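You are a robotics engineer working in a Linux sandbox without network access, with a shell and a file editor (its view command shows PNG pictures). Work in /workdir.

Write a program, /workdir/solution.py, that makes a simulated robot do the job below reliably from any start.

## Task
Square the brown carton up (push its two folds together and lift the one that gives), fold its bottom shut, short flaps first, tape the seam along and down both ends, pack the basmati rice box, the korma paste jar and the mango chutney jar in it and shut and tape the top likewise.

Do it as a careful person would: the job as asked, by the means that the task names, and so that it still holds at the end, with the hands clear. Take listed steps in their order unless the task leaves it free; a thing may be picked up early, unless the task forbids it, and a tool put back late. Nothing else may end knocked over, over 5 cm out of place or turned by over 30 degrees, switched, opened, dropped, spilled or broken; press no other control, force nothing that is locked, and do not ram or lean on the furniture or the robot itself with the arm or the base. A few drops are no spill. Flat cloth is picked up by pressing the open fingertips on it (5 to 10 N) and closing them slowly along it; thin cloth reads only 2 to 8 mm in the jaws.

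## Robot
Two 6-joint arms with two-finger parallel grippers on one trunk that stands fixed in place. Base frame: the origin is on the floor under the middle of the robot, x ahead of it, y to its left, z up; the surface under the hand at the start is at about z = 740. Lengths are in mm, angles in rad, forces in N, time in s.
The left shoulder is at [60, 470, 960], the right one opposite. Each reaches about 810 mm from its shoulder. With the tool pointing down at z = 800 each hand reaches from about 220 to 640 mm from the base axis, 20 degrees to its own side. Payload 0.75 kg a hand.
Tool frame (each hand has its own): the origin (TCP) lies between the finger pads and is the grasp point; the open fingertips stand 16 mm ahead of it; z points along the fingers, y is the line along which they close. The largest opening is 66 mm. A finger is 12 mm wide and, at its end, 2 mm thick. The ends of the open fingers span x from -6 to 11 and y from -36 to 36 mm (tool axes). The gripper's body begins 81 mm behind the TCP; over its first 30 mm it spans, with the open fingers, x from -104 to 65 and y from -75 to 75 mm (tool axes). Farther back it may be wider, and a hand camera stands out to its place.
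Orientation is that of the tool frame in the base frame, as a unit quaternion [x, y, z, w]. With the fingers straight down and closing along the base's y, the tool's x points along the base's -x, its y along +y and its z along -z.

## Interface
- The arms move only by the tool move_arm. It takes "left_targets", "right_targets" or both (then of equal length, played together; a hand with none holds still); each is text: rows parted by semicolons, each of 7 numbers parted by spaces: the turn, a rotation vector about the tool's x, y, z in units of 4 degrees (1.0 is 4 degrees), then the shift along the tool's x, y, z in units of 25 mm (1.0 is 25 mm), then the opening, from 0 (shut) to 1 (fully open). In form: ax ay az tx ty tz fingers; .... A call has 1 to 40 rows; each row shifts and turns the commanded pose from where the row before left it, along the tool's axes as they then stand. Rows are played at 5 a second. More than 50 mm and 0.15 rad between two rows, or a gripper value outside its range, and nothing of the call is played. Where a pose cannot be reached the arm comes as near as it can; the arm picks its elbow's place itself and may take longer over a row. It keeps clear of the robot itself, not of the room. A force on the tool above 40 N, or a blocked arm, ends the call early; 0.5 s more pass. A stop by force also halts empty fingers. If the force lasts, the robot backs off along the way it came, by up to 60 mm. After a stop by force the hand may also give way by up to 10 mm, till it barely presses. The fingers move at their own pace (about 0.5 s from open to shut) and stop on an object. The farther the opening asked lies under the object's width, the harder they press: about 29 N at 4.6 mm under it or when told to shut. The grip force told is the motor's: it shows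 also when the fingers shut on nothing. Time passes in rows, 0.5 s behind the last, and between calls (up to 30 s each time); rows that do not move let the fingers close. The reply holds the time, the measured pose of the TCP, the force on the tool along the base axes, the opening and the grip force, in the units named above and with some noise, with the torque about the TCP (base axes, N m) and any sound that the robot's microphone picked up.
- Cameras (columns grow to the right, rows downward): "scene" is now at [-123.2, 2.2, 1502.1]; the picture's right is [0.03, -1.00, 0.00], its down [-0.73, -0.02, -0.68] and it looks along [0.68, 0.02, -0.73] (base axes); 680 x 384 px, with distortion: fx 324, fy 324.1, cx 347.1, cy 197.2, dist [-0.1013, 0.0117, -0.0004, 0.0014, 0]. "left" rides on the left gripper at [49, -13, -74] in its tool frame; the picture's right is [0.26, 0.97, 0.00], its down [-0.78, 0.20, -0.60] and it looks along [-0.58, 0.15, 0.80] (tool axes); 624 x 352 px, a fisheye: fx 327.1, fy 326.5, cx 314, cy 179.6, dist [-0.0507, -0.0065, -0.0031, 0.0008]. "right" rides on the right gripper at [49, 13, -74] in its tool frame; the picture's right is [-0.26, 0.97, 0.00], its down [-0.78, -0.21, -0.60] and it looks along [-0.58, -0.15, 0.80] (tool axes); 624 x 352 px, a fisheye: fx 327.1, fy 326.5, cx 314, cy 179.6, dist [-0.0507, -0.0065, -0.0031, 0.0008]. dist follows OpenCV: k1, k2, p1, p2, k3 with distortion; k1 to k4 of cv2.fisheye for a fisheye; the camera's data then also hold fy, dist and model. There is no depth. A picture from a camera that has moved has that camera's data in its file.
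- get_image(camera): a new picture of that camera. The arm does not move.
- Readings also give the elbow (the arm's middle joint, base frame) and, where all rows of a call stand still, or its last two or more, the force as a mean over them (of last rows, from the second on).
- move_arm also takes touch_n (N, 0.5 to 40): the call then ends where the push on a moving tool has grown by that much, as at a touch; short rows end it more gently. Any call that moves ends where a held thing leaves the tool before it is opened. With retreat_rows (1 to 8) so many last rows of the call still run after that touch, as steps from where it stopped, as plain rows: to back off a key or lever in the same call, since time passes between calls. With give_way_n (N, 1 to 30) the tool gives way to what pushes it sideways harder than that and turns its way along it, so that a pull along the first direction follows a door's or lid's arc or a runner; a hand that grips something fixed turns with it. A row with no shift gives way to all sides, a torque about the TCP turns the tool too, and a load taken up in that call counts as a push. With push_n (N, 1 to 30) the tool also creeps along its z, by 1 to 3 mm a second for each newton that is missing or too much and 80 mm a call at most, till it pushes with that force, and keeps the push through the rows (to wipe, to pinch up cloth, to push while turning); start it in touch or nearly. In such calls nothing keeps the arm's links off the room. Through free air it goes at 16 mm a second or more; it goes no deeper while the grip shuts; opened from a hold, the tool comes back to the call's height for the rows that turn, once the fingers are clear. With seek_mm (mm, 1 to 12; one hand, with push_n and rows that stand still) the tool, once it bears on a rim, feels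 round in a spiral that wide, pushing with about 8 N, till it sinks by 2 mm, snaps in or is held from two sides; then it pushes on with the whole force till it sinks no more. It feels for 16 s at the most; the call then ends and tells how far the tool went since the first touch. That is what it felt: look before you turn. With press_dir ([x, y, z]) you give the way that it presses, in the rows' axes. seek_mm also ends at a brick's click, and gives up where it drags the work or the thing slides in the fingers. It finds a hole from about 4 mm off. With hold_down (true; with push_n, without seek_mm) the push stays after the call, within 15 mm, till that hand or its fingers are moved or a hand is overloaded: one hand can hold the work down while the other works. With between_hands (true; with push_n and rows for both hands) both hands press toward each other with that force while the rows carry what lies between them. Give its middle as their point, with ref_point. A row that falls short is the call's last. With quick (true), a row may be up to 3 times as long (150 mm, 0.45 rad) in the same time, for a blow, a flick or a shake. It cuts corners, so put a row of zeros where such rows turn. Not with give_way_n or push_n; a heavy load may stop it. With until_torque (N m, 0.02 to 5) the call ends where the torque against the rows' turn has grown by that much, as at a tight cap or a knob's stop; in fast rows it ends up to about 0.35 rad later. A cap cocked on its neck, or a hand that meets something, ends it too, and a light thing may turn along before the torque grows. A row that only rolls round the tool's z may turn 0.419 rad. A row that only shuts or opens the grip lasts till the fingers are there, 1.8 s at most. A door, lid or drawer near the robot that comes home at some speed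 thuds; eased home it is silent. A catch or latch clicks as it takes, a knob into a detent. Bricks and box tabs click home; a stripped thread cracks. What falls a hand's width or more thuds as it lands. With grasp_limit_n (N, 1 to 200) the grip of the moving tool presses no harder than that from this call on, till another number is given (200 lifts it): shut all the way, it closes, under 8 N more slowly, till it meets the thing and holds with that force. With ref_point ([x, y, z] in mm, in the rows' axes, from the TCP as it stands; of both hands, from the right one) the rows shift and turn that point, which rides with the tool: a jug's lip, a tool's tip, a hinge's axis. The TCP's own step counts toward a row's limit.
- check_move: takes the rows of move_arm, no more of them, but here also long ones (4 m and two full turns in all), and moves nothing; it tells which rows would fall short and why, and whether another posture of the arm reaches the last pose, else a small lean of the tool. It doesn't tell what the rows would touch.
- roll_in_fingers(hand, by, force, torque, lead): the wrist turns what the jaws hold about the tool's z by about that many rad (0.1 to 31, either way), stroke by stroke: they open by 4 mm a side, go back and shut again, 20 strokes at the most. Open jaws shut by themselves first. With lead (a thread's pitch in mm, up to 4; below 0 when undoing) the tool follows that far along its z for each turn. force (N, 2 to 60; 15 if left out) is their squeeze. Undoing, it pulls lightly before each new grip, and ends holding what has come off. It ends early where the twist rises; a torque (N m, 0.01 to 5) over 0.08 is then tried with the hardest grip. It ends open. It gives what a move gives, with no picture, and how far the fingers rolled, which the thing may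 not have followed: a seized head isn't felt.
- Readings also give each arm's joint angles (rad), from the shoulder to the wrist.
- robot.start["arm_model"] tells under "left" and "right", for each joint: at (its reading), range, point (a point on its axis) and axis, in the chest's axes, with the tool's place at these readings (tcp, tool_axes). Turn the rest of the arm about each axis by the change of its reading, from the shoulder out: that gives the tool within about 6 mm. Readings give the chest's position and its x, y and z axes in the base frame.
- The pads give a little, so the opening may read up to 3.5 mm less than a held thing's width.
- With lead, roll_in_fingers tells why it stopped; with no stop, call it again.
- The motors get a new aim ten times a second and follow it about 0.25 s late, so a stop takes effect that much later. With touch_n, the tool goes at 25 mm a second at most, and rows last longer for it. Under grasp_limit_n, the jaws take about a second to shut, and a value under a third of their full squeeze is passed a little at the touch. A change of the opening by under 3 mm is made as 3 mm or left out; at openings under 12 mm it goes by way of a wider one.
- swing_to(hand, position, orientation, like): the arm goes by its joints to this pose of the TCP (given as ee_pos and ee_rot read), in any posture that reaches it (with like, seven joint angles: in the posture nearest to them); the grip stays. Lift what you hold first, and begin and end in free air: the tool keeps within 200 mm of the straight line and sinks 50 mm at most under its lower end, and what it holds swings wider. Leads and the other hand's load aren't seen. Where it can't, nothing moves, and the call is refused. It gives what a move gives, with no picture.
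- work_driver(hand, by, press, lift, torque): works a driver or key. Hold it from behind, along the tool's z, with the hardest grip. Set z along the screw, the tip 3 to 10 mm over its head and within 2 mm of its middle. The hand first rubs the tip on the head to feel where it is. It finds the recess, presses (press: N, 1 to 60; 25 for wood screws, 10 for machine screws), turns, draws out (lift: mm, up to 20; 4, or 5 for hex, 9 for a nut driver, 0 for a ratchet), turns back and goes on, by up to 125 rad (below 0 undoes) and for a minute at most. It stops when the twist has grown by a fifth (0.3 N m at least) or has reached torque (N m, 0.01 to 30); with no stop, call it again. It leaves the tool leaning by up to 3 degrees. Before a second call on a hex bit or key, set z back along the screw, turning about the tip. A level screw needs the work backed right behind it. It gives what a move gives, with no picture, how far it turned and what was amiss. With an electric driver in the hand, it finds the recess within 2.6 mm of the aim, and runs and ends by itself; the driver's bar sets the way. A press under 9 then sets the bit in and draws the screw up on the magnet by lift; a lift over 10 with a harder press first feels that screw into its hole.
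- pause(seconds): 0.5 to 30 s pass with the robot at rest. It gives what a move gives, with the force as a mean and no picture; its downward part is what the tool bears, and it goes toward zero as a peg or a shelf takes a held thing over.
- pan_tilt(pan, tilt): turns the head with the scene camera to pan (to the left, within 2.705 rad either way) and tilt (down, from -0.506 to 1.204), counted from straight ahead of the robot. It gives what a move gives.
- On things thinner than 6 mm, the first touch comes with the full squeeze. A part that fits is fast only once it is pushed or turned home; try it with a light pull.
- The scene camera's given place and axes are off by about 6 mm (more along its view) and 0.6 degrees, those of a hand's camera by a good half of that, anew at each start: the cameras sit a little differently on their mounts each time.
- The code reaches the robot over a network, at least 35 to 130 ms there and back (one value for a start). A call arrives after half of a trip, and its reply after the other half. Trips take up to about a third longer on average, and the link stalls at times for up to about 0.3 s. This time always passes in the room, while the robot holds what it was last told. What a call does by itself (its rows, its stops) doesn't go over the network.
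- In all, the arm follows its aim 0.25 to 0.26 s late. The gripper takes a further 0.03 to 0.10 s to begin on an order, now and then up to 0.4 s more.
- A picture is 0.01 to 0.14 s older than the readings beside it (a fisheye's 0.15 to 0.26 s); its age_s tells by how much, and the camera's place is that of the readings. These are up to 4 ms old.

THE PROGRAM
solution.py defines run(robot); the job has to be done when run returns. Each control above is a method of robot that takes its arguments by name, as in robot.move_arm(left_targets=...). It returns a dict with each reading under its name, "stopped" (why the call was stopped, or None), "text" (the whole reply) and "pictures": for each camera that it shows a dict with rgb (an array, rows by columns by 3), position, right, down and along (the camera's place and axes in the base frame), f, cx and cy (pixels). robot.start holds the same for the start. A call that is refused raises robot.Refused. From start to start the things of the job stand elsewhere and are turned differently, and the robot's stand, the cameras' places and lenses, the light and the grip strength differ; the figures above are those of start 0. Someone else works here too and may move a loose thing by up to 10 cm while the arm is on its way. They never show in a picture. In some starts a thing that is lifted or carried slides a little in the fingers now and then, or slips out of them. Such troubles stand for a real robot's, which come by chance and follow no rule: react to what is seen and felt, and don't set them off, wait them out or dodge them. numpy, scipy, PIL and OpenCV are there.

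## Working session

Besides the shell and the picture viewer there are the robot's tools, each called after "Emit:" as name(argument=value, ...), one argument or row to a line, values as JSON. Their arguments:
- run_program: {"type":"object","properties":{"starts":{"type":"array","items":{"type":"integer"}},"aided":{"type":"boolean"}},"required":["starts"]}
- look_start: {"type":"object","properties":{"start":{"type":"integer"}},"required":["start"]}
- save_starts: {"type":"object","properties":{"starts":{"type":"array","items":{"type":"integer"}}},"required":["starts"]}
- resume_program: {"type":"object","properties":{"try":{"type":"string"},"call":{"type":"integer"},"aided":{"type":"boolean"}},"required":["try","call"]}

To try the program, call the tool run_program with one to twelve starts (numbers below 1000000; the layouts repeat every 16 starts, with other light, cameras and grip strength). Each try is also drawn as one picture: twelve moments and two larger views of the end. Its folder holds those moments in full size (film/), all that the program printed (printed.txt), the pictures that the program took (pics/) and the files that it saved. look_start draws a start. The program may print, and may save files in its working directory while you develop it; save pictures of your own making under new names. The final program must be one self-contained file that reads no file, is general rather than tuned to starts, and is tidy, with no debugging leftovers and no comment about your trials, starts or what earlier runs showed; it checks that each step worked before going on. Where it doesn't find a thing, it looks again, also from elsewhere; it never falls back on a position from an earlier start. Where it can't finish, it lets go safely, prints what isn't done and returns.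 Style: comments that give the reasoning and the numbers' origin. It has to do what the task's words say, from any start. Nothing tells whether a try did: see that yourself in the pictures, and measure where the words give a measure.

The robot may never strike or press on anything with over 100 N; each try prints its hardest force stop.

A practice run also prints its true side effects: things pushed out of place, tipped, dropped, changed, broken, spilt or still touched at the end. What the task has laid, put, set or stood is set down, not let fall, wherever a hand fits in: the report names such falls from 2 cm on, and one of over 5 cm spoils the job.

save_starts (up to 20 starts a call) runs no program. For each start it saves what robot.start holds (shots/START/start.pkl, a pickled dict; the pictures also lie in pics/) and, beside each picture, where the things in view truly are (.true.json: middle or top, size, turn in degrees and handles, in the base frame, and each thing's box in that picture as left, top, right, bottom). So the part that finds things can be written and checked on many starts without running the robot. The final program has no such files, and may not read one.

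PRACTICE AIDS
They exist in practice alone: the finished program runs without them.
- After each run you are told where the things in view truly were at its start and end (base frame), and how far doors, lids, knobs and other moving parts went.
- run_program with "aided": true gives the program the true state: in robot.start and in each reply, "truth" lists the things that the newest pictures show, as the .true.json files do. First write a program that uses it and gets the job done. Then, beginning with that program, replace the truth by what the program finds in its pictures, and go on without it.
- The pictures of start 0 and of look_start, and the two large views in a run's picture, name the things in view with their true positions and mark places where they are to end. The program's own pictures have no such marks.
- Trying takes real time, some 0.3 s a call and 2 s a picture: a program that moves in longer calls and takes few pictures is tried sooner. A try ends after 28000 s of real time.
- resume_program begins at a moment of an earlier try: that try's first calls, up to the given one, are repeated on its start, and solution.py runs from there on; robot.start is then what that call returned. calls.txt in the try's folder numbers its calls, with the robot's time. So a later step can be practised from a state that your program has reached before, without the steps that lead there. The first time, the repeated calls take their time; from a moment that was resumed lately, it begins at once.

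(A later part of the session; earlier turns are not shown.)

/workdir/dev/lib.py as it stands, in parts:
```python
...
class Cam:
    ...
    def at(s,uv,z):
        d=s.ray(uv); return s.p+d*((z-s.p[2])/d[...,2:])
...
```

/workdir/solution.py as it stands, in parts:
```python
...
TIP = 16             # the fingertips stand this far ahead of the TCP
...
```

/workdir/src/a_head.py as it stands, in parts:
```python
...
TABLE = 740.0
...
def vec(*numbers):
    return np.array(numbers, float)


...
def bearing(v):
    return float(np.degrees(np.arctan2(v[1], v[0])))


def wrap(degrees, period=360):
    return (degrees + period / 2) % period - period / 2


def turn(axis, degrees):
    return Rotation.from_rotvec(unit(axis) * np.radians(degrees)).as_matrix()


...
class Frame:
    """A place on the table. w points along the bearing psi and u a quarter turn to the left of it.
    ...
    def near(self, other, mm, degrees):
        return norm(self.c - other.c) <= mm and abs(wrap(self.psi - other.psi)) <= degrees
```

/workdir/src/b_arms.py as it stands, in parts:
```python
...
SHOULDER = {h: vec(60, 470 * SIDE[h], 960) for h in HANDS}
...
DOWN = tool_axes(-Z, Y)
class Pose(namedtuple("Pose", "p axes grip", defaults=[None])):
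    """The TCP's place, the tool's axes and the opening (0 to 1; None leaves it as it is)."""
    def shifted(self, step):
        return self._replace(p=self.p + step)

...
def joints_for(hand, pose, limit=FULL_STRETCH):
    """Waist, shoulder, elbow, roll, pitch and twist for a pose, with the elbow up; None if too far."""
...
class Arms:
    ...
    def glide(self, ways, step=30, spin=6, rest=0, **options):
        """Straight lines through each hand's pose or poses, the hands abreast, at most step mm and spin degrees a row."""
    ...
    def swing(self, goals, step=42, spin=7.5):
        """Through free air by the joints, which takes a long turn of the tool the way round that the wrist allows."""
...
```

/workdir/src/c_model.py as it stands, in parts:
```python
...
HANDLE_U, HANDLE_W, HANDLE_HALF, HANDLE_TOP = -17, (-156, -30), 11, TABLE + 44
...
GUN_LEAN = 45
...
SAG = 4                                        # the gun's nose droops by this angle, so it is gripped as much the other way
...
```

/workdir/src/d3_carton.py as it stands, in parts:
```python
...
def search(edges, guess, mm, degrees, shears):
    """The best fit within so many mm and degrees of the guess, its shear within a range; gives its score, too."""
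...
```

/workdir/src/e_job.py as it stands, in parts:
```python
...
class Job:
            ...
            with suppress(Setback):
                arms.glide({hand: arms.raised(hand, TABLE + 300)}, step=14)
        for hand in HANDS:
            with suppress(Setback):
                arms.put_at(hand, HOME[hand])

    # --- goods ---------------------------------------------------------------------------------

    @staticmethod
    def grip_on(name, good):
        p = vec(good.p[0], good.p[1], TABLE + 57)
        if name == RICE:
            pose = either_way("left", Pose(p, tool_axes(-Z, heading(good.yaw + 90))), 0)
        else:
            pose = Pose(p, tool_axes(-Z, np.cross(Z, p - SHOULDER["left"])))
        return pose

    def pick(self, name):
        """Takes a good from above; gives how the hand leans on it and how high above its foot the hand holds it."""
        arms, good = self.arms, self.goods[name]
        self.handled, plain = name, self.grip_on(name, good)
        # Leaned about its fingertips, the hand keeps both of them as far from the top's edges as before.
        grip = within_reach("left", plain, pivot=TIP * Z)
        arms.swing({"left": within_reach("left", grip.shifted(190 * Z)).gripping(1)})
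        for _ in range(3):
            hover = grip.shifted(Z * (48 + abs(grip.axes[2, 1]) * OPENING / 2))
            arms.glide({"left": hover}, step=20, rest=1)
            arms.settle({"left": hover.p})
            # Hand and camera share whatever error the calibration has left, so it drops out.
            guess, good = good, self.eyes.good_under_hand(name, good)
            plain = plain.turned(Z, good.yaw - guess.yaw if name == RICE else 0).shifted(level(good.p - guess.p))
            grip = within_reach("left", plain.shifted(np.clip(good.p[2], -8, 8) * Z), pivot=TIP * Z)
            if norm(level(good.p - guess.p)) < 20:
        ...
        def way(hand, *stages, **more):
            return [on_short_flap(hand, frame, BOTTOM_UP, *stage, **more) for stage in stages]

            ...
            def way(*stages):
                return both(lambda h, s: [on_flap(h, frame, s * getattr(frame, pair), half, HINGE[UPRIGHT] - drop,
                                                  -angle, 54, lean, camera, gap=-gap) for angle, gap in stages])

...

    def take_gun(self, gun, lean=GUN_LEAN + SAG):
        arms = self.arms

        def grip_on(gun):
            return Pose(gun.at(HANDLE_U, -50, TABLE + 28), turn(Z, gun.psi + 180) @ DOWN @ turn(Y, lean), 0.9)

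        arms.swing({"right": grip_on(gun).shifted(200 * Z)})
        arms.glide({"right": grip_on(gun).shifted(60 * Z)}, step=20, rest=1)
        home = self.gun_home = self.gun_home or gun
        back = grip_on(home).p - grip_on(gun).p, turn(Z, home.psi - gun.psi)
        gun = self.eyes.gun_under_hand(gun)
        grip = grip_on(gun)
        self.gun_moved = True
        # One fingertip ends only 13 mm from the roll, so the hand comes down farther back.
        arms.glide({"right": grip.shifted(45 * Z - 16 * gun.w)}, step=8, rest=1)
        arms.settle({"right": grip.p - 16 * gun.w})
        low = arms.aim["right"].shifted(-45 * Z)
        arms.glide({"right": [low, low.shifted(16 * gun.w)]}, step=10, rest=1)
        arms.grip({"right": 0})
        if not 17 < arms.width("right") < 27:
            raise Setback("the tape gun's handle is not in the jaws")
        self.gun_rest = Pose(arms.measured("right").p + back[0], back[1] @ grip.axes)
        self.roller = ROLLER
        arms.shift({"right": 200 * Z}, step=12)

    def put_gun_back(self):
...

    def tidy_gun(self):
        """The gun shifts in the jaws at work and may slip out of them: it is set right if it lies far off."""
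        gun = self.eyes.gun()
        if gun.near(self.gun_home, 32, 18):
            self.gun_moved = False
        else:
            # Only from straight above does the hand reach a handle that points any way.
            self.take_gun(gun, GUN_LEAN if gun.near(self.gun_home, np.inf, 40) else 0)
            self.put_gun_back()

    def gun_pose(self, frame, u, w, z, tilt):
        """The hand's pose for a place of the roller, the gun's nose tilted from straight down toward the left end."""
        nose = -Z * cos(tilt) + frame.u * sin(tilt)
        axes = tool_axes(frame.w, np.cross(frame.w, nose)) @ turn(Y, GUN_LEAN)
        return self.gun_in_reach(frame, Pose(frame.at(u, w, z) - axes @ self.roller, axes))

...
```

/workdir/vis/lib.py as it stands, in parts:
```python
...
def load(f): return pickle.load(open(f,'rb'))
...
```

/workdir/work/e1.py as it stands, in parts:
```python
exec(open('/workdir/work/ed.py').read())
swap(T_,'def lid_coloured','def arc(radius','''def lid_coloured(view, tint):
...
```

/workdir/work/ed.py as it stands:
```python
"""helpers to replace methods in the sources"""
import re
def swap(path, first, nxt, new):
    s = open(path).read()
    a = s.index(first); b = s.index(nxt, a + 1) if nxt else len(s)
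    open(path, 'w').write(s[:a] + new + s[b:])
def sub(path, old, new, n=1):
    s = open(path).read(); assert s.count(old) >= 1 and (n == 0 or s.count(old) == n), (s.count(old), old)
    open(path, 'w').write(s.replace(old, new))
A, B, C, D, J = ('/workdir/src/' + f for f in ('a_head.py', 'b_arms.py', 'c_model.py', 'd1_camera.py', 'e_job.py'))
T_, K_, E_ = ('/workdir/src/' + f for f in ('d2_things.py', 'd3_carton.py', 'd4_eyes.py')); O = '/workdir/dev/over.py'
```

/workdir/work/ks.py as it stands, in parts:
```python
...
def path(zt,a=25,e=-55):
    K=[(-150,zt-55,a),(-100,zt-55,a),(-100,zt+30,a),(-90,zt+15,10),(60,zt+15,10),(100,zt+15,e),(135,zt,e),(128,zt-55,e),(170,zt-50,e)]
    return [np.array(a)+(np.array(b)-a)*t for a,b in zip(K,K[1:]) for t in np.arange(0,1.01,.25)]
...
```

Emit:
run_program(
  starts=[76,43],
  aided=true,
)

```text
start 76: the program ran to its end; ended at 561 s after 283 calls; force stops 1, the hardest at 40 N; side effects: none; picture: runs/151_start76/film.png
truly, at the start (base frame, mm): brown carton middle [445.0, -205.0, 742.0], turned -90.0 degrees; basmati rice box middle [308.0, 101.0, 773.0], turned 82.0 degrees; brown carton inside top [400.0, -205.0, 818.0], turned -90.0 degrees; korma paste jar middle [505.0, 160.0, 773.0], turned 32.0 degrees; mango chutney jar middle [455.0, 0.0, 773.0], turned -84.0 degrees; lid middle [455.0, 0.0, 802.0], turned -84.0 degrees; lid middle [505.0, 160.0, 802.0], turned 32.0 degrees; brown carton left bottom flap middle [360.0, -170.0, 748.0], turned to 0.0 degrees (shut 90.0, open 0.0); brown carton front bottom flap middle [356.0, -205.0, 742.0], turned to 0.0 degrees (shut 90.0, open 0.0); gold star middle [445.0, 245.0, 777.0], turned -90.0 degrees; brown carton left wall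 middle [445.0, -170.0, 748.0], turned to 2.0 degrees (shut 90.0, open 0.0); brown carton back bottom flap middle [356.0, -355.0, 751.0], turned to 0.0 degrees (shut 90.0, open 0.0); wooden bead middle [380.0, 306.0, 752.0], turned 90.0 degrees; brown carton back wall middle [445.0, -355.0, 751.0], turned to 178.0 degrees (shut 90.0, open 0.0); brown carton left top flap middle [530.0, -170.0, 748.0], turned to 0.0 degrees (shut 90.0, open 0.0); brown carton front top flap middle [534.0, -205.0, 742.0], turned to 0.0 degrees (shut 90.0, open 0.0)
truly, at the end (base frame, mm): brown carton middle [446.0, -188.0, 742.0], turned -94.0 degrees; basmati rice box middle [308.0, 101.0, 773.0], turned 82.0 degrees; brown carton inside top [401.0, -185.0, 818.0], turned -94.0 degrees; korma paste jar middle [505.0, 160.0, 773.0], turned 32.0 degrees; mango chutney jar middle [455.0, 0.0, 773.0], turned -84.0 degrees; wooden bead middle [380.0, 430.0, 752.0], turned 90.0 degrees; wooden bead middle [380.0, 368.0, 752.0], turned 90.0 degrees; brown carton back bottom flap middle [347.0, -332.0, 751.0], turned to 0.0 degrees (shut 90.0, open 0.0); wooden bead middle [442.0, 399.0, 752.0], turned 90.0 degrees; wooden bead middle [380.0, 306.0, 752.0], turned 90.0 degrees; wooden bead middle [442.0, 337.0, 752.0], turned 90.0 degrees; brown carton back wall middle [436.0, -337.0, 751.0], turned to 178.0 degrees (shut 90.0, open 0.0); red tape gun middle [456.0, -633.0, 769.0], turned 4.0 degrees; red candle middle [532.0, 408.0, 773.0], turned 90.0 degrees; red tree stand middle [485.0, 610.0, 855.0], turned -90.0 degrees; white candle middle [532.0, 363.0, 773.0], turned 90.0 degrees
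truly, parts that move: brown carton left bottom flap turns from 90 (shut) to 0 (open) degrees: 0 at the start, 0 to 0 on the way, 0 at the end; brown carton front bottom flap turns from 90 (shut) to 0 (open) degrees: 0 at the start, 0 to 0 on the way, 0 at the end; brown carton left wall turns from 90 (shut) to 0 (open) degrees: 2 at the start, 2 to 2 on the way, 2 at the end; brown carton back bottom flap turns from 90 (shut) to 0 (open) degrees: 0 at the start, 0 to 0 on the way, 0 at the end; brown carton back wall turns from 90 (shut) to 0 (open) degrees: 178 at the start, 178 to 178 on the way, 178 at the end; brown carton left top flap turns from 90 (shut) to 0 (open) degrees: 0 at the start, 0 to 0 on the way, 0 at the end; brown carton front top flap turns from 90 (shut) to 0 (open) degrees: 0 at the start, 0 to 0 on the way, 0 at the end; brown carton back top flap turns from 90 (shut) to 0 (open) degrees: 0 at the start, 0 to 0 on the way, 0 at the end

start 43: the program ran to its end; ended at 191 s after 112 calls; force stops 0; side effects: none; picture: runs/151_start43/film.png
truly, at the start (base frame, mm): brown carton middle [362.0, -162.0, 742.0], turned -69.0 degrees; basmati rice box middle [507.0, 96.0, 773.0], turned 36.0 degrees; brown carton inside top [320.0, -178.0, 818.0], turned -69.0 degrees; korma paste jar middle [386.0, 29.0, 773.0], turned -58.0 degrees; mango chutney jar middle [531.0, 242.0, 773.0], turned -148.0 degrees; lid middle [386.0, 29.0, 802.0], turned -58.0 degrees; lid middle [531.0, 242.0, 802.0], turned -148.0 degrees; gold star middle [445.0, 295.0, 777.0], turned -90.0 degrees; brown carton left bottom flap middle [270.0, -159.0, 748.0], turned to 0.0 degrees (shut 90.0, open 0.0); brown carton left wall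 middle [349.0, -129.0, 748.0], turned to 2.0 degrees (shut 90.0, open 0.0); brown carton front bottom flap middle [279.0, -194.0, 742.0], turned to 0.0 degrees (shut 90.0, open 0.0); wooden bead middle [380.0, 356.0, 752.0], turned 90.0 degrees; brown carton left top flap middle [429.0, -99.0, 748.0], turned to 0.0 degrees (shut 90.0, open 0.0); red candle middle [532.0, 323.0, 773.0], turned 90.0 degrees; wooden bead middle [442.0, 387.0, 752.0], turned 90.0 degrees; brown carton front top flap middle [445.0, -130.0, 742.0], turned to 0.0 degrees (shut 90.0, open 0.0)
truly, at the end (base frame, mm): basmati rice box middle [507.0, 96.0, 773.0], turned 36.0 degrees; brown carton inside top [320.0, -178.0, 818.0], turned -69.0 degrees; korma paste jar middle [386.0, 29.0, 773.0], turned -58.0 degrees; mango chutney jar middle [531.0, 242.0, 773.0], turned -148.0 degrees; wooden bead middle [380.0, 480.0, 752.0], turned 90.0 degrees; wooden bead middle [380.0, 418.0, 752.0], turned 90.0 degrees; wooden bead middle [380.0, 356.0, 752.0], turned 90.0 degrees; brown carton back bottom flap middle [332.0, -334.0, 751.0], turned to 0.0 degrees (shut 90.0, open 0.0); wooden bead middle [442.0, 449.0, 752.0], turned 90.0 degrees; wooden bead middle [442.0, 387.0, 752.0], turned 90.0 degrees; red tape gun middle [486.0, -541.0, 769.0], turned -6.0 degrees; brown carton back wall middle [415.0, -302.0, 751.0], turned to 178.0 degrees (shut 90.0, open 0.0); red candle middle [532.0, 458.0, 773.0], turned 90.0 degrees; gold star middle [445.0, 295.0, 777.0], turned -90.0 degrees; white candle middle [532.0, 413.0, 773.0], turned 90.0 degrees; white candle middle [532.0, 368.0, 773.0], turned 90.0 degrees
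truly, parts that move: brown carton left bottom flap turns from 90 (shut) to 0 (open) degrees: 0 at the start, 0 to 0 on the way, 0 at the end; brown carton left wall turns from 90 (shut) to 0 (open) degrees: 2 at the start, 2 to 2 on the way, 2 at the end; brown carton front bottom flap turns from 90 (shut) to 0 (open) degrees: 0 at the start, 0 to 0 on the way, 0 at the end; brown carton left top flap turns from 90 (shut) to 0 (open) degrees: 0 at the start, 0 to 0 on the way, 0 at the end; brown carton front top flap turns from 90 (shut) to 0 (open) degrees: 0 at the start, 0 to 0 on the way, 0 at the end; brown carton back bottom flap turns from 90 (shut) to 0 (open) degrees: 0 at the start, 0 to 0 on the way, 0 at the end; brown carton back wall turns from 90 (shut) to 0 (open) degrees: 178 at the start, 178 to 178 on the way, 178 at the end; brown carton back top flap turns from 90 (shut) to 0 (open) degrees: 0 at the start, 0 to 0 on the way, 0 at the end
```

```bash
cd /workdir; ./st | cut -c1-260; grep -h "gun" runs/151_start76/log.txt | cut -c1-130 | head -30
```

```text
## 151_start43 1:calibrate 2:turning 3:g 4:turning 5:g 6:turning 7:g 8:turning 9:g 10:turning 11:g 12:turning 13:g 14:turning enough 
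!! [44] the right arm cannot follow its way to [ 420. -554.  813.] :: take_gun:1894 < turning:2331
!! [56] the right arm cannot follow its way to [ 420. -554.  813.] :: take_gun:1894 < turning:2331
!! [68] the right arm cannot follow its way to [ 420. -554.  813.] :: take_gun:1894 < turning:2331
!! [80] the right arm cannot follow its way to [ 420. -554.  813.] :: take_gun:1894 < turning:2331
!! [92] the right arm cannot follow its way to [ 420. -554.  813.] :: take_gun:1894 < turning:2331
!! [104] the right arm cannot follow its way to [ 420. -554.  813.] :: take_gun:1894 < turning:2331
## 151_start76 1:calibrate 2:turning 3:g 4:g 5:turning 6:g 7:g 8:turning 9:g 10:g 11:turning 12:g 13:g 14:turning 15:g 16:g 17:turning 18:g 19:g 20:turning enough 
!! [73] row 1 (right hand):  40 N :: grip:315 < put_gun_back:1911 < tidy_gun:1924
      tape gun score 0.65
   [41] gun 0.1s: [ 453.  -618.8] 10 err [-1.   2.2] 0
   [44] gun_under_hand 0.3s: [ 463.7 -616.8] 10 err [9.7 4.2] 0
== 3 tidy_gun @57 t=119 real 106
      tape gun score 0.86
   [59] gun 0.1s: [ 496.  -617.8] 108 err [ 3.  -0.8] -0
   [62] gun_under_hand 0.2s: [ 494.1 -605.9] 108 err [ 1.1 11.1] 0
tidy_gun: stopped in row 1 (right hand): the force on the tool passed its limit at 40 N (the readings are from after the stop); th
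!! [73] stopped in row 1 (right hand): the force on the tool passed its limit at 40 N (the readings are from after the stop); the 
== 4 tidy_gun @78 t=156 real 139
      tape gun score 0.67
   [80] gun 0.1s: [ 442.7 -611.9] 10 err [-0.3  1.1] -0
      tape gun score 0.66
   [82] gun 0.1s: [ 442.7 -611.9] 10 err [-0.3  1.1] -0
   [85] gun_under_hand 0.3s: [ 453.4 -609.2] 10 err [10.4  3.8] -0
== 6 tidy_gun @99 t=200 real 175
      tape gun score 0.81
   [101] gun 0.1s: [ 484.2 -634.8] -91 err [2.2 4.2] -1
   [104] gun_under_hand 0.2s: [ 484.8 -642.5] -90 err [ 2.8 -3.5] 0
== 7 tidy_gun @118 t=240 real 212
      tape gun score 0.67
   [120] gun 0.1s: [ 438.  -624.6] 8 err [-1.   2.4] -0
      tape gun score 0.67
   [122] gun 0.1s: [ 438.  -624.9] 8 err [-1.   2.1] -0
   [125] gun_under_hand 0.3s: [ 449.  -622.7] 9 err [10.   4.3] -0
== 9 tidy_gun @138 t=275 real 239
      tape gun score 0.68
   [140] gun 0.1s: [ 423.2 -615.4] 62 err [-1.8  0.6] -2
   [143] gun_under_hand 0.2s: [ 430.5 -606.5] 64 err [5.5 9.5] 0
== 10 tidy_gun @157 t=310 real 268
```

```bash
cd /workdir && sed -n 1,60p src/b_arms.py | grep -v '^$' | sed -n 4,60p; python3 - <<'EOF'
exec(open('/workdir/vis/lib.py').read())
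for z in (968,828,813,790,768):
    print(z,joints_for('right',Pose(vec(420,-554,z),turn(Z,-6+180)@DOWN)))
EOF
```

```text
# Sizes from robot.start["arm_model"]. The upper arm is cranked by 60 mm over its 300 mm.
SHOULDER = {h: vec(60, 470 * SIDE[h], 960) for h in HANDS}
UPPER_ARM, FOREARM, WRIST_TO_TCP = 305.9, 300.0, 199.7
CRANK = np.degrees(np.arctan2(60, 300))
JOINT_LOW = vec(-172, -102, 4, -172, -103, -173)
JOINT_HIGH = vec(172, 69.5, 176, 172, 124, 173)
# From shoulder to wrist. A straighter arm magnifies its joints' friction till the robot stops it for force.
STRETCH, FULL_STRETCH = 575, 597
TIP = 16             # the fingertips stand this far ahead of the TCP
OPENING = 66
DOWN = tool_axes(-Z, Y)
class Pose(namedtuple("Pose", "p axes grip", defaults=[None])):
    """The TCP's place, the tool's axes and the opening (0 to 1; None leaves it as it is)."""
    def shifted(self, step):
        return self._replace(p=self.p + step)
    def turned(self, axis, degrees, pivot=np.zeros(3)):
        """Turned about a point that is given in the tool's axes."""
        axes = turn(axis, degrees) @ self.axes
        return Pose(self.p + (self.axes - axes) @ pivot, axes, self.grip)
    def gripping(self, grip):
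        return self._replace(grip=grip)
# Straight ahead of each shoulder the arms hide nothing of the work from the head's camera.
HOME = {h: Pose(vec(300, 470 * SIDE[h], 1060), DOWN) for h in HANDS}
def stretch(hand, pose):
    return norm(pose.p - WRIST_TO_TCP * pose.axes[:, 2] - SHOULDER[hand])
def joints_for(hand, pose, limit=FULL_STRETCH):
    """Waist, shoulder, elbow, roll, pitch and twist for a pose, with the elbow up; None if too far."""
    d = pose.p - WRIST_TO_TCP * pose.axes[:, 2] - SHOULDER[hand]
    length = norm(d)
    if length > limit:
        return None
    ahead = unit(level(d))
    side = np.cross(Z, ahead)
    rise = np.arctan2(d[2], d @ ahead) + np.arccos(
        min(1, (UPPER_ARM ** 2 + length ** 2 - FOREARM ** 2) / (2 * UPPER_ARM * length)))
    fore = unit(d - UPPER_ARM * (ahead * np.cos(rise) + Z * np.sin(rise)))
    shoulder = 90 - np.degrees(rise) - CRANK
    elbow = 90 - np.degrees(np.arctan2(fore[2], fore @ ahead)) - shoulder
    _, y, z = pose.axes.T
    up = np.cross(fore, side)
    roll = np.arctan2(z @ side, -(z @ up))
    hinge = side * np.cos(roll) + up * np.sin(roll)
    pitch = np.arccos(np.clip(fore @ z, -1, 1))
    twist = np.arctan2(np.cross(hinge, y) @ z, hinge @ y)
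968 [-13.1   4.3 102.5   0.   73.2 172.9]
828 [-13.1  17.3 114.6   0.   48.  172.9]
813 [-13.1  19.3 115.2   0.   45.4 172.9]
790 [-13.1  22.6 115.8   0.   41.6 172.9]
768 [-13.1  25.8 116.1   0.   38.1 172.9]
```

```bash
cd /workdir && python3 - <<'EOF'
exec(open('/workdir/vis/lib.py').read())
for psi in (-40,-20,-6,0,15,30,50):
  for c in ((486,-541),(440,-455),(454,-621)):
    g=Frame(c,psi); P=Pose(g.at(HANDLE_U, -50, TABLE + 28), turn(Z, g.psi + 180) @ DOWN @ turn(Y, 49))
    print(psi,joints_for('right',P)[3:].round(),joints_for('right',P.shifted(200*Z))[3:].round(),end='  ')
  print()
EOF
sed -n 36,43p src/c_model.py
```

```text
-40 [-120.   42.  -15.] [-64.  40. -84.]  -40 [-99.  46. -14.] [-60.  56. -73.]  -40 [-145.   43.   -6.] [-64.  26. -96.]  
-20 [-162.   42.   -3.] [ -55.   14. -116.]  -20 [-139.   48.   -1.] [-64.  33. -92.]  -20 [173.  43.   1.] [ 32.   9. 145.]  
-6 [168.  41.   2.] [ 46.  11. 128.]  -6 [-168.   51.    1.] [ -43.   13. -130.]  -6 [144.  42.   7.] [65. 26. 96.]  
0 [155.  41.   5.] [ 61.  18. 106.]  0 [179.  51.  -0.] [  3.   9. 177.]  0 [131.  41.  11.] [65. 33. 89.]  
15 [123.  40.  16.] [65. 37. 87.]  15 [149.  48.   1.] [62. 26. 99.]  15 [102.  43.  24.] [62. 49. 78.]  
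30 [95. 44. 28.] [60. 52. 77.]  30 [119.  45.   9.] [64. 44. 81.]  30 [78. 49. 34.] [56. 63. 72.]  
50 [68. 54. 39.] [53. 70. 70.]  50 [84. 48. 25.] [57. 62. 70.]  50 [58. 62. 41.] [49. 80. 65.]  
HANDLE_U, HANDLE_W, HANDLE_HALF, HANDLE_TOP = -17, (-156, -30), 11, TABLE + 44
ROLL = (10, 38)                                # (u, w) of the roll's axle
# The right hand holds the handle with its fingers leaned toward the roller, which is then here in the tool's axes.
GUN_LEAN = 45
ROLLER, ROLLER_AXLE, ROLLER_RADIUS = turn(Y, -GUN_LEAN) @ vec(186, 35, 12), turn(Y, -GUN_LEAN) @ Z, 13
SAG = 4                                        # the gun's nose droops by this angle, so it is gripped as much the other way
TWIST = 7                                      # pressed on a wall, the gun twists in the jaws by this angle
TAPE_DOWN = 52                                 # the roller's way down each end; the tape reaches some 15 mm farther
```

```bash
cd /workdir && python3 - <<'EOF'
exec(open('/workdir/vis/lib.py').read())
import re
seen={}
for d in sorted(glob.glob('runs/13[016]_*')+glob.glob('runs/148_*')):
    s=int(d.split('start')[1])
    m=re.search(r'\[(\d+)\] gun_under_hand \S+ \[ *([\d.]+) +(-[\d.]+) *\] (-?\d+)',open(d+'/log.txt').read())
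    if not m or s%16 in seen: continue
    f=f'{d}/p/{int(m[1]):03d}r.pkl'
    if not os.path.exists(f): continue
    r=load(f)[2]; g=Frame((float(m[2]),float(m[3])),float(m[4]))
    P=Pose(g.at(HANDLE_U, -50, TABLE + 28), turn(Z, g.psi + 180) @ DOWN @ turn(Y, 49))
    k=[k for k in r if 'right_joint' in k]
    seen[s%16]=(s,g.c[:2].round(),g.psi,joints_for('right',P)[3:].round(),joints_for('right',P.shifted(60*Z))[3:].round(),k and np.degrees(r[k[0]])[4:].round())
for k in sorted(seen): print(k,*seen[k])
EOF
```

```text
0 48 [ 452. -523.] 1.0 [157.  46.   1.] [149.  33.  12.] [148.  36.  12.]
1 49 [ 433. -511.] 10.0 [141.  48.   2.] [129.  36.  18.] [125.  37.  18.]
2 50 [ 467. -613.] 9.0 [115.  41.  19.] [102.  37.  36.] [90. 34. 46.]
3 51 [ 470. -466.] 11.0 [154.  44.   3.] [144.  32.  15.] [146.  34.  14.]
4 52 [ 416. -513.] 11.0 [138.  49.  -0.] [125.  38.  18.] [118.  39.  17.]
5 53 [ 522. -497.] 21.0 [121.  37.  21.] [108.  33.  38.] [102.  33.  47.]
6 54 [ 472. -622.] 10.0 [111.  40.  22.] [98. 38. 38.] [92. 36. 45.]
7 55 [ 417. -621.] 10.0 [108.  44.  15.] [96. 42. 32.] [90. 40. 39.]
8 40 [ 448. -493.] 16.0 [135.  45.   5.] [122.  36.  22.] [110.  32.  32.]
9 41 [ 454. -454.] 14.0 [151.  46.   2.] [141.  34.  15.] [133.  28.  22.]
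10 42 [ 464. -471.] 10.0 [154.  45.   3.] [145.  32.  15.] [140.  26.  23.]
11 43 [ 490. -545.] -6.0 [167.  41.   3.] [162.  28.   9.] [159.  27.   7.]
12 44 [ 466. -617.] 10.0 [112.  41.  20.] [99. 38. 37.] [97. 38. 35.]
13 45 [ 464. -471.] 10.0 [154.  45.   3.] [145.  32.  15.] [138.  27.  19.]
14 46 [ 460. -522.] 10.0 [139.  44.   6.] [126.  34.  22.] [118.  28.  31.]
15 47 [ 563. -598.] 10.0 [115.  32.  32.] [101.  30.  49.] [94. 29. 56.]
```

```bash
cd /workdir && W=110 ./sl 76 3 3 151 | sed -n 4,22p; python3 - <<'EOF'
exec(open('/workdir/work/ed.py').read())
swap(J,'    def take_gun','        back = grip_on(home)','''    @staticmethod
    def slant_of(gun):
        """How far to the left of the arm the gun points. Under 5 degrees, a leaned hand would take the forearm's roll past its stop."""
        return wrap(gun.psi - bearing(gun.at(HANDLE_U, -50, 0) - SHOULDER["right"]))

    def take_gun(self, gun, leaned=True):
        arms = self.arms
        axes = turn(Z, 180) @ DOWN @ turn(Y, GUN_LEAN + SAG) if leaned else DOWN
        home = self.gun_home = self.gun_home or Frame(gun.c, gun.psi + max(0, 14 - self.slant_of(gun)))
        self.gun_moved = True

        def grip_on(gun):
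            return Pose(gun.at(HANDLE_U, -50, TABLE + 28), turn(Z, gun.psi) @ axes, 0.9)

        arms.swing({"right": grip_on(gun).shifted(200 * Z)})
        arms.glide({"right": grip_on(gun).shifted(60 * Z - (0 if leaned else 35) * gun.w)}, step=20, rest=1)
''')
sub(J,'''        grip = grip_on(gun)
        self.gun_moved = True
''','''        grip = grip_on(gun)
''')
swap(J,'    def tidy_gun','    def gun_pose','''    def tidy_gun(self):
        """The gun shifts in the jaws at work and may slip out of them: it is set right if it lies far off or awkwardly.

        Only from straight above does the hand reach a handle that points any way.
        """
        gun = self.eyes.gun()
        handy = 8 < self.slant_of(gun) < 65
        if handy and gun.near(self.gun_home, 32, 18):
            self.gun_moved = False
        else:
            self.take_gun(gun, leaned=handy)
            self.put_gun_back()

''')
EOF
```

```text
 [60] r [524 -659 961] e[-4 2 -7] F[-13 5 -2] w59.8 | (445,-197) -1 
 [61] r [526 -660 825] e[-1 1 -3] F[3 -1 4] w59.8 | (445,-197) -1 
 [62] gun_under_hand 0.2s: [494.1 -605.9] 108 err [1.1 11.1] 0
 [63] r [527 -661 807] e[-4 3 -6] F[-5 2 3] w59.8 | (445,-197) -1 
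 [64] r [522 -655 758] e[-4 -7 -10] F[15 -8 0] w60.1 | (444,-196) -1 
 [65] r [522 -651 758] e[-3 -3 -10] F[9 -6 1] w20.4 | (443,-195) -1 
 [66] r [522 -648 939] e[-4 0 -29] F[3 -1 -11] w19.6 | est [-318 68 801] true [-263 57 907]
 [67] r [399 -635 942] e[-3 1 -16] F[11 -5 -5] w19.6 | est [-443 82 795] true [-438 146 897]
 [68] r [400 -635 785] e[-2 1 -3] F[2 -1 2] w19.6 | est [-446 87 642] true [-440 149 755]
 [69] r [400 -635 768] e[-2 0 -2] F[1 -2 4] w19.4 | est [-445 87 625] true [-439 149 750]
 [70] r [400 -635 764] e[-2 0 -2] F[0 -1 4] w19.4 | est [-446 87 621] true [-440 150 753]
 [71] r [399 -635 759] e[-2 0 -3] F[0 -1 6] w19.4 | est [-446 87 616] true [-440 149 753]
 [72] r [400 -636 758] e[-2 -1 -1] F[-3 1 12] w19.2 | est [-447 87 615] true [-441 149 755]
 >>[73] stopped in row 1 (right hand): the force on the tool passed its limit at 40 N (the readings are from a
 [73] r [400 -627 758] e[-2 8 0] F[3 -2 4] w49.8 | est [-437 86 614] true [-441 149 752]
tidy_gun: stopped in row 1 (right hand): the force on the tool passed its limit at 40 N (the readings are from
!! [73] stopped in row 1 (right hand): the force on the tool passed its limit at 40 N (the readings are from a
 [75] l [302 469 1056] e[2 -1 -4] F[1 -1 1] w66.0 | (446,-188) -4 
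 [76] r [399 -628 1030] e[-1 -1 -10] F[2 0 -6] w52.6 | (446,-188) -4 
```

```bash
cd /workdir && python3 - <<'EOF'
exec(open('/workdir/work/ed.py').read())
sub(J,'''        home = self.gun_home = self.gun_home or Frame(gun.c, gun.psi + max(0, 14 - self.slant_of(gun)))
''','''        slant = self.slant_of(gun)
        home = self.gun_home = self.gun_home or Frame(gun.c, gun.psi + np.clip(slant, 14, 55) - slant)
''')
sub(J,'gun.at(HANDLE_U, -50, TABLE + 28), turn(Z, gun.psi) @ axes','gun.at(HANDLE_U, -50, TABLE + 17.5 - TIP * axes[2, 2]), turn(Z, gun.psi) @ axes')
sub(J,'''        """How far to the left of the arm the gun points. Under 5 degrees, a leaned hand would take the forearm's roll past its stop."""''','''        """How far left of the arm's line the gun points. Under 5 degrees, the forearm can't roll as a leaned grip needs."""''')
EOF
rm -rf bak/src151; cp -r src bak/src151; ./bld final; python3 -c "import ast;ast.parse(open('/workdir/solution.py').read())"; wc -l solution.py; cat bld | head -40
```

```text
2175 solution.py
#!/usr/bin/env python3
# bld [stop=step] [patience=N] [last=N] [loud=step:level,...] [from=run@call] [x=extra.py] [final]
import sys,glob,os,py_compile
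a=dict(x.split('=',1) if '=' in x else (x,1) for x in sys.argv[1:])
src=''.join(open(f).read() for f in sorted(glob.glob('/workdir/src/*.py')))
if 'final' not in a:
    res=None
    if 'from' in a:
        res=[(os.path.basename(sorted(glob.glob(f'/workdir/runs/{r}*'))[0]),int(c)) for r,c in (x.split('@') for x in a['from'].split(','))]
    loud={k:int(v) for k,v in (x.split(':') for x in a.get('loud','').split(',') if x)}
    src+=f"\nRESUME={res!r}; STOP={a.get('stop')!r}; PATIENCE={int(a.get('patience',3))}; LAST={int(a.get('last',99))}; LOUD={loud!r}\n"+open('/workdir/dev/over.py').read()
    if 'x' in a: src+=open(a['x']).read()
open('/workdir/solution.py','w').write(src); py_compile.compile('/workdir/solution.py',doraise=True)
```

Emit:
run_program(
  starts=[81,82,83,84,85,86,87,88,89,90,91,92],
)

```text
start 81: the program ran to its end; ended at 1085 s after 515 calls; force stops 0; side effects: none; picture: runs/152_start81/film.png
truly, at the start (base frame, mm): brown carton middle [393.0, -140.0, 742.0], turned -100.0 degrees; basmati rice box middle [548.0, 122.0, 773.0], turned -7.0 degrees; brown carton inside top [349.0, -133.0, 818.0], turned -100.0 degrees; korma paste jar middle [419.0, 52.0, 773.0], turned 98.0 degrees; mango chutney jar middle [389.0, 157.0, 773.0], turned 29.0 degrees; lid middle [389.0, 157.0, 802.0], turned 29.0 degrees; lid middle [419.0, 52.0, 802.0], turned 98.0 degrees; brown carton left wall middle [399.0, -106.0, 748.0], turned to 2.0 degrees (shut 90.0, open 0.0); brown carton back wall middle [368.0, -288.0, 751.0], turned to 178.0 degrees (shut 90.0, open 0.0); brown carton front bottom flap middle [305.0, -126.0, 742.0], turned to 0.0 degrees (shut 90.0, open 0.0); brown carton left bottom flap middle [315.0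, -92.0, 748.0], turned to 0.0 degrees (shut 90.0, open 0.0); brown carton back bottom flap middle [280.0, -273.0, 751.0], turned to 0.0 degrees (shut 90.0, open 0.0); brown carton front top flap middle [480.0, -155.0, 742.0], turned to 0.0 degrees (shut 90.0, open 0.0); brown carton left top flap middle [482.0, -120.0, 748.0], turned to 0.0 degrees (shut 90.0, open 0.0); brown carton back top flap middle [455.0, -303.0, 751.0], turned to 0.0 degrees (shut 90.0, open 0.0); carton leaflet middle [647.0, -166.0, 873.0], turned -87.0 degrees
truly, at the end (base frame, mm): brown carton middle [388.0, 14.0, 792.0], turned -32.0 degrees; wooden bead middle [330.0, 468.0, 752.0], turned 90.0 degrees; wooden bead middle [330.0, 530.0, 752.0], turned 90.0 degrees; wooden bead middle [330.0, 406.0, 752.0], turned 90.0 degrees; wooden bead middle [392.0, 499.0, 752.0], turned 90.0 degrees; wooden bead middle [392.0, 437.0, 752.0], turned 90.0 degrees; red tape gun middle [423.0, -507.0, 769.0], turned 10.0 degrees; gold star middle [395.0, 345.0, 777.0], turned -90.0 degrees; white candle middle [482.0, 463.0, 773.0], turned 90.0 degrees; red candle middle [482.0, 508.0, 773.0], turned 90.0 degrees; white candle middle [482.0, 418.0, 773.0], turned 90.0 degrees; red candle middle [482.0, 373.0, 773.0], turned 90.0 degrees; red candle middle [527.0, 463.0, 773.0], turned 90.0 degrees; red candle middle [527.0, 508.0, 773.0], turned 90.0 degrees; white candle middle [527.0, 418.0, 773.0], turned 90.0 degrees; candle holder middle [505.0, 440.0, 748.0], turned -90.0 degrees
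truly, parts that move: brown carton left wall turns from 90 (shut) to 0 (open) degrees: 2 at the start, 2 to 135 on the way, 87.4 at the end; brown carton back wall turns from 90 (shut) to 0 (open) degrees: 178 at the start, 45 to 178 on the way, 92.6 at the end; brown carton front bottom flap turns from 90 (shut) to 0 (open) degrees: 0 at the start, 0 to 90.6 on the way, 90 at the end; brown carton left bottom flap turns from 90 (shut) to 0 (open) degrees: 0 at the start, 0 to 150.7 on the way, 89.7 at the end; brown carton back bottom flap turns from 90 (shut) to 0 (open) degrees: 0 at the start, -2.8 to 90.6 on the way, 90 at the end; brown carton front top flap turns from 90 (shut) to 0 (open) degrees: 0 at the start, -75.5 to 90.3 on the way, 90.3 at the end; brown carton left top flap turns from 90 (shut) to 0 (open) degrees: 0 at the start, -71.5 to 110.1 on the way, 90 at the end; brown carton back top flap turns from 90 (shut) to 0 (open) degrees: 0 at the start, -78.3 to 90.4 on the way, 90.2 at the end

start 82: the program ran to its end; ended at 763 s after 369 calls; force stops 0; side effects: none; picture: runs/152_start82/film.png
truly, at the start (base frame, mm): brown carton middle [401.0, -248.0, 742.0], turned -102.0 degrees; basmati rice box middle [400.0, 42.0, 773.0], turned 103.0 degrees; brown carton inside top [357.0, -239.0, 818.0], turned -102.0 degrees; korma paste jar middle [312.0, 194.0, 773.0], turned 125.0 degrees; mango chutney jar middle [545.0, 93.0, 773.0], turned -130.0 degrees; lid middle [312.0, 194.0, 802.0], turned 125.0 degrees; lid middle [545.0, 93.0, 802.0], turned -130.0 degrees; gold star middle [395.0, 245.0, 777.0], turned -90.0 degrees; brown carton left wall middle [408.0, -214.0, 748.0], turned to 2.0 degrees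 (shut 90.0, open 0.0); brown carton left bottom flap middle [325.0, -196.0, 748.0], turned to 0.0 degrees (shut 90.0, open 0.0); brown carton front bottom flap middle [314.0, -229.0, 742.0], turned to 0.0 degrees (shut 90.0, open 0.0); red candle middle [482.0, 273.0, 773.0], turned 90.0 degrees; brown carton left top flap middle [491.0, -232.0, 748.0], turned to 0.0 degrees (shut 90.0, open 0.0); brown carton front top flap middle [487.0, -267.0, 742.0], turned to 0.0 degrees (shut 90.0, open 0.0); brown carton back wall middle [369.0, -395.0, 751.0], turned to 178.0 degrees (shut 90.0, open 0.0); wooden bead middle [330.0, 306.0, 752.0], turned 90.0 degrees
truly, at the end (base frame, mm): brown carton middle [412.0, 193.0, 838.0], turned -37.0 degrees; basmati rice box middle [518.0, 178.0, 773.0], turned 179.0 degrees; brown carton inside top [349.0, 144.0, 799.0], turned -37.0 degrees; korma paste jar middle [312.0, 194.0, 773.0], turned 125.0 degrees; mango chutney jar middle [269.0, 277.0, 773.0], turned -81.0 degrees; wooden bead middle [330.0, 430.0, 752.0], turned 90.0 degrees; lid middle [269.0, 277.0, 802.0], turned -81.0 degrees; brown carton left top flap middle [320.0, 166.0, 964.0], turned to -1.0 degrees (shut 90.0, open 0.0); wooden bead middle [330.0, 368.0, 752.0], turned 90.0 degrees; wooden bead middle [392.0, 399.0, 752.0], turned 90.0 degrees; brown carton left wall middle [289.0, 190.0, 889.0], turned to 87.5 degrees (shut 90.0, open 0.0); red candle middle [482.0, 408.0, 773.0], turned 90.0 degrees; wooden bead middle [392.0, 337.0, 752.0], turned 90.0 degrees; wooden bead middle [330.0, 306.0, 752.0], turned 90.0 degrees; white candle middle [482.0, 363.0, 773.0], turned 90.0 degrees; red tree stand middle [435.0, 610.0, 855.0], turned -90.0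 degrees
truly, parts that move: brown carton left wall turns from 90 (shut) to 0 (open) degrees: 2 at the start, 2 to 135 on the way, 87.5 at the end; brown carton left bottom flap turns from 90 (shut) to 0 (open) degrees: 0 at the start, -21.6 to 149.9 on the way, 90.4 at the end; brown carton front bottom flap turns from 90 (shut) to 0 (open) degrees: 0 at the start, -1.5 to 90.4 on the way, 90.2 at the end; brown carton left top flap turns from 90 (shut) to 0 (open) degrees: 0 at the start, -1.5 to 0 on the way, -1 at the end; brown carton front top flap turns from 90 (shut) to 0 (open) degrees: 0 at the start, -2.4 to 19.6 on the way, 8.6 at the end; brown carton back wall turns from 90 (shut) to 0 (open) degrees: 178 at the start, 45 to 178 on the way, 92.5 at the end; brown carton back bottom flap turns from 90 (shut) to 0 (open) degrees: 0 at the start, -22.1 to 90.4 on the way, 90.3 at the end; brown carton back top flap turns from 90 (shut) to 0 (open) degrees: 0 at the start, -19.8 to 6.8 on the way, -6.9 at the end
look: the carton is nowhere to be seen
tip_over: the right hand cannot reach [626. -17. 866.]
tip_over: the right hand cannot reach [811. -27. 866.]
tip_over: the right hand cannot reach [916. -35. 866.]
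tip_over: the right hand cannot reach [916. -35. 866.]
tip_over: the right hand cannot reach [916. -35. 866.]
tip_over: the right hand cannot reach [916. -35. 866.]
tip_over: the right hand cannot reach [916. -35. 866.]
Stopped: too many tries at tip over. Not done: pack the rice box, pack the korma jar, pack the mango jar, tape the top.

start 83: the program ran to its end; ended at 1005 s after 451 calls; force stops 0; side effects: none; picture: runs/152_start83/film.png
truly, at the start (base frame, mm): basmati rice box middle [561.0, 149.0, 773.0], turned 129.0 degrees; brown carton inside top [400.0, -55.0, 818.0], turned -90.0 degrees; korma paste jar middle [395.0, 218.0, 773.0], turned 142.0 degrees; mango chutney jar middle [500.0, 273.0, 773.0], turned -144.0 degrees; brown carton left bottom flap middle [360.0, -20.0, 748.0], turned to 0.0 degrees (shut 90.0, open 0.0); brown carton front bottom flap middle [356.0, -55.0, 742.0], turned to 0.0 degrees (shut 90.0, open 0.0); brown carton left wall middle [445.0, -20.0, 748.0], turned to 2.0 degrees (shut 90.0, open 0.0); brown carton back bottom flap middle [356.0, -205.0, 751.0], turned to 0.0 degrees (shut 90.0, open 0.0); brown carton back wall middle [445.0, -205.0, 751.0], turned to 178.0 degrees (shut 90.0, open 0.0); brown carton left top flap middle [530.0, -20.0, 748.0], turned to 0.0 degrees (shut 90.0, open 0.0); brown carton front top flap middle [534.0, -55.0, 742.0], turned to 0.0 degrees (shut 90.0, open 0.0); lid middle [395.0, 218.0, 802.0], turned 142.0 degrees; brown carton back top flap middle [534.0, -205.0, 751.0], turned to 0.0 degrees (shut 90.0, open 0.0); lid middle [500.0, 273.0, 802.0], turned -144.0 degrees; carton leaflet middle [732.0, -130.0, 873.0], turned -90.0 degrees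; gold star middle [445.0, 395.0, 777.0], turned -90.0 degrees
truly, at the end (base frame, mm): brown carton middle [391.0, 9.0, 792.0], turned -31.0 degrees; wooden bead middle [380.0, 456.0, 752.0], turned 90.0 degrees; wooden bead middle [380.0, 518.0, 752.0], turned 90.0 degrees; gold star middle [445.0, 395.0, 777.0], turned -90.0 degrees; wooden bead middle [380.0, 580.0, 752.0], turned 90.0 degrees; wooden bead middle [442.0, 487.0, 752.0], turned 90.0 degrees; wooden bead middle [442.0, 549.0, 752.0], turned 90.0 degrees; red tape gun middle [463.0, -468.0, 769.0], turned 10.0 degrees; white candle middle [532.0, 468.0, 773.0], turned 90.0 degrees; red candle middle [532.0, 423.0, 773.0], turned 90.0 degrees; white candle middle [532.0, 513.0, 773.0], turned 90.0 degrees; red candle middle [532.0, 558.0, 773.0], turned 90.0 degrees; white candle middle [577.0, 468.0, 773.0], turned 90.0 degrees; white candle middle [577.0, 423.0, 773.0], turned 90.0 degrees; red candle middle [577.0, 513.0, 773.0], turned 90.0 degrees; candle holder middle [555.0, 490.0, 748.0], turned -90.0 degrees
truly, parts that move: brown carton left bottom flap turns from 90 (shut) to 0 (open) degrees: 0 at the start, -1.1 to 148.7 on the way, 89.9 at the end; brown carton front bottom flap turns from 90 (shut) to 0 (open) degrees: 0 at the start, -0.1 to 90.3 on the way, 90 at the end; brown carton left wall turns from 90 (shut) to 0 (open) degrees: 2 at the start, 2 to 135 on the way, 89 at the end; brown carton back bottom flap turns from 90 (shut) to 0 (open) degrees: 0 at the start, -3.3 to 90.3 on the way, 90 at the end; brown carton back wall turns from 90 (shut) to 0 (open) degrees: 178 at the start, 45 to 178 on the way, 90.9 at the end; brown carton left top flap turns from 90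 (shut) to 0 (open) degrees: 0 at the start, -72.2 to 109 on the way, 90 at the end; brown carton front top flap turns from 90 (shut) to 0 (open) degrees: 0 at the start, -73.1 to 90.4 on the way, 90.3 at the end; brown carton back top flap turns from 90 (shut) to 0 (open) degrees: 0 at the start, -77.1 to 90.6 on the way, 90.2 at the end

start 84: the program ran to its end; ended at 1016 s after 471 calls; force stops 0; side effects: none; picture: runs/152_start84/film.png
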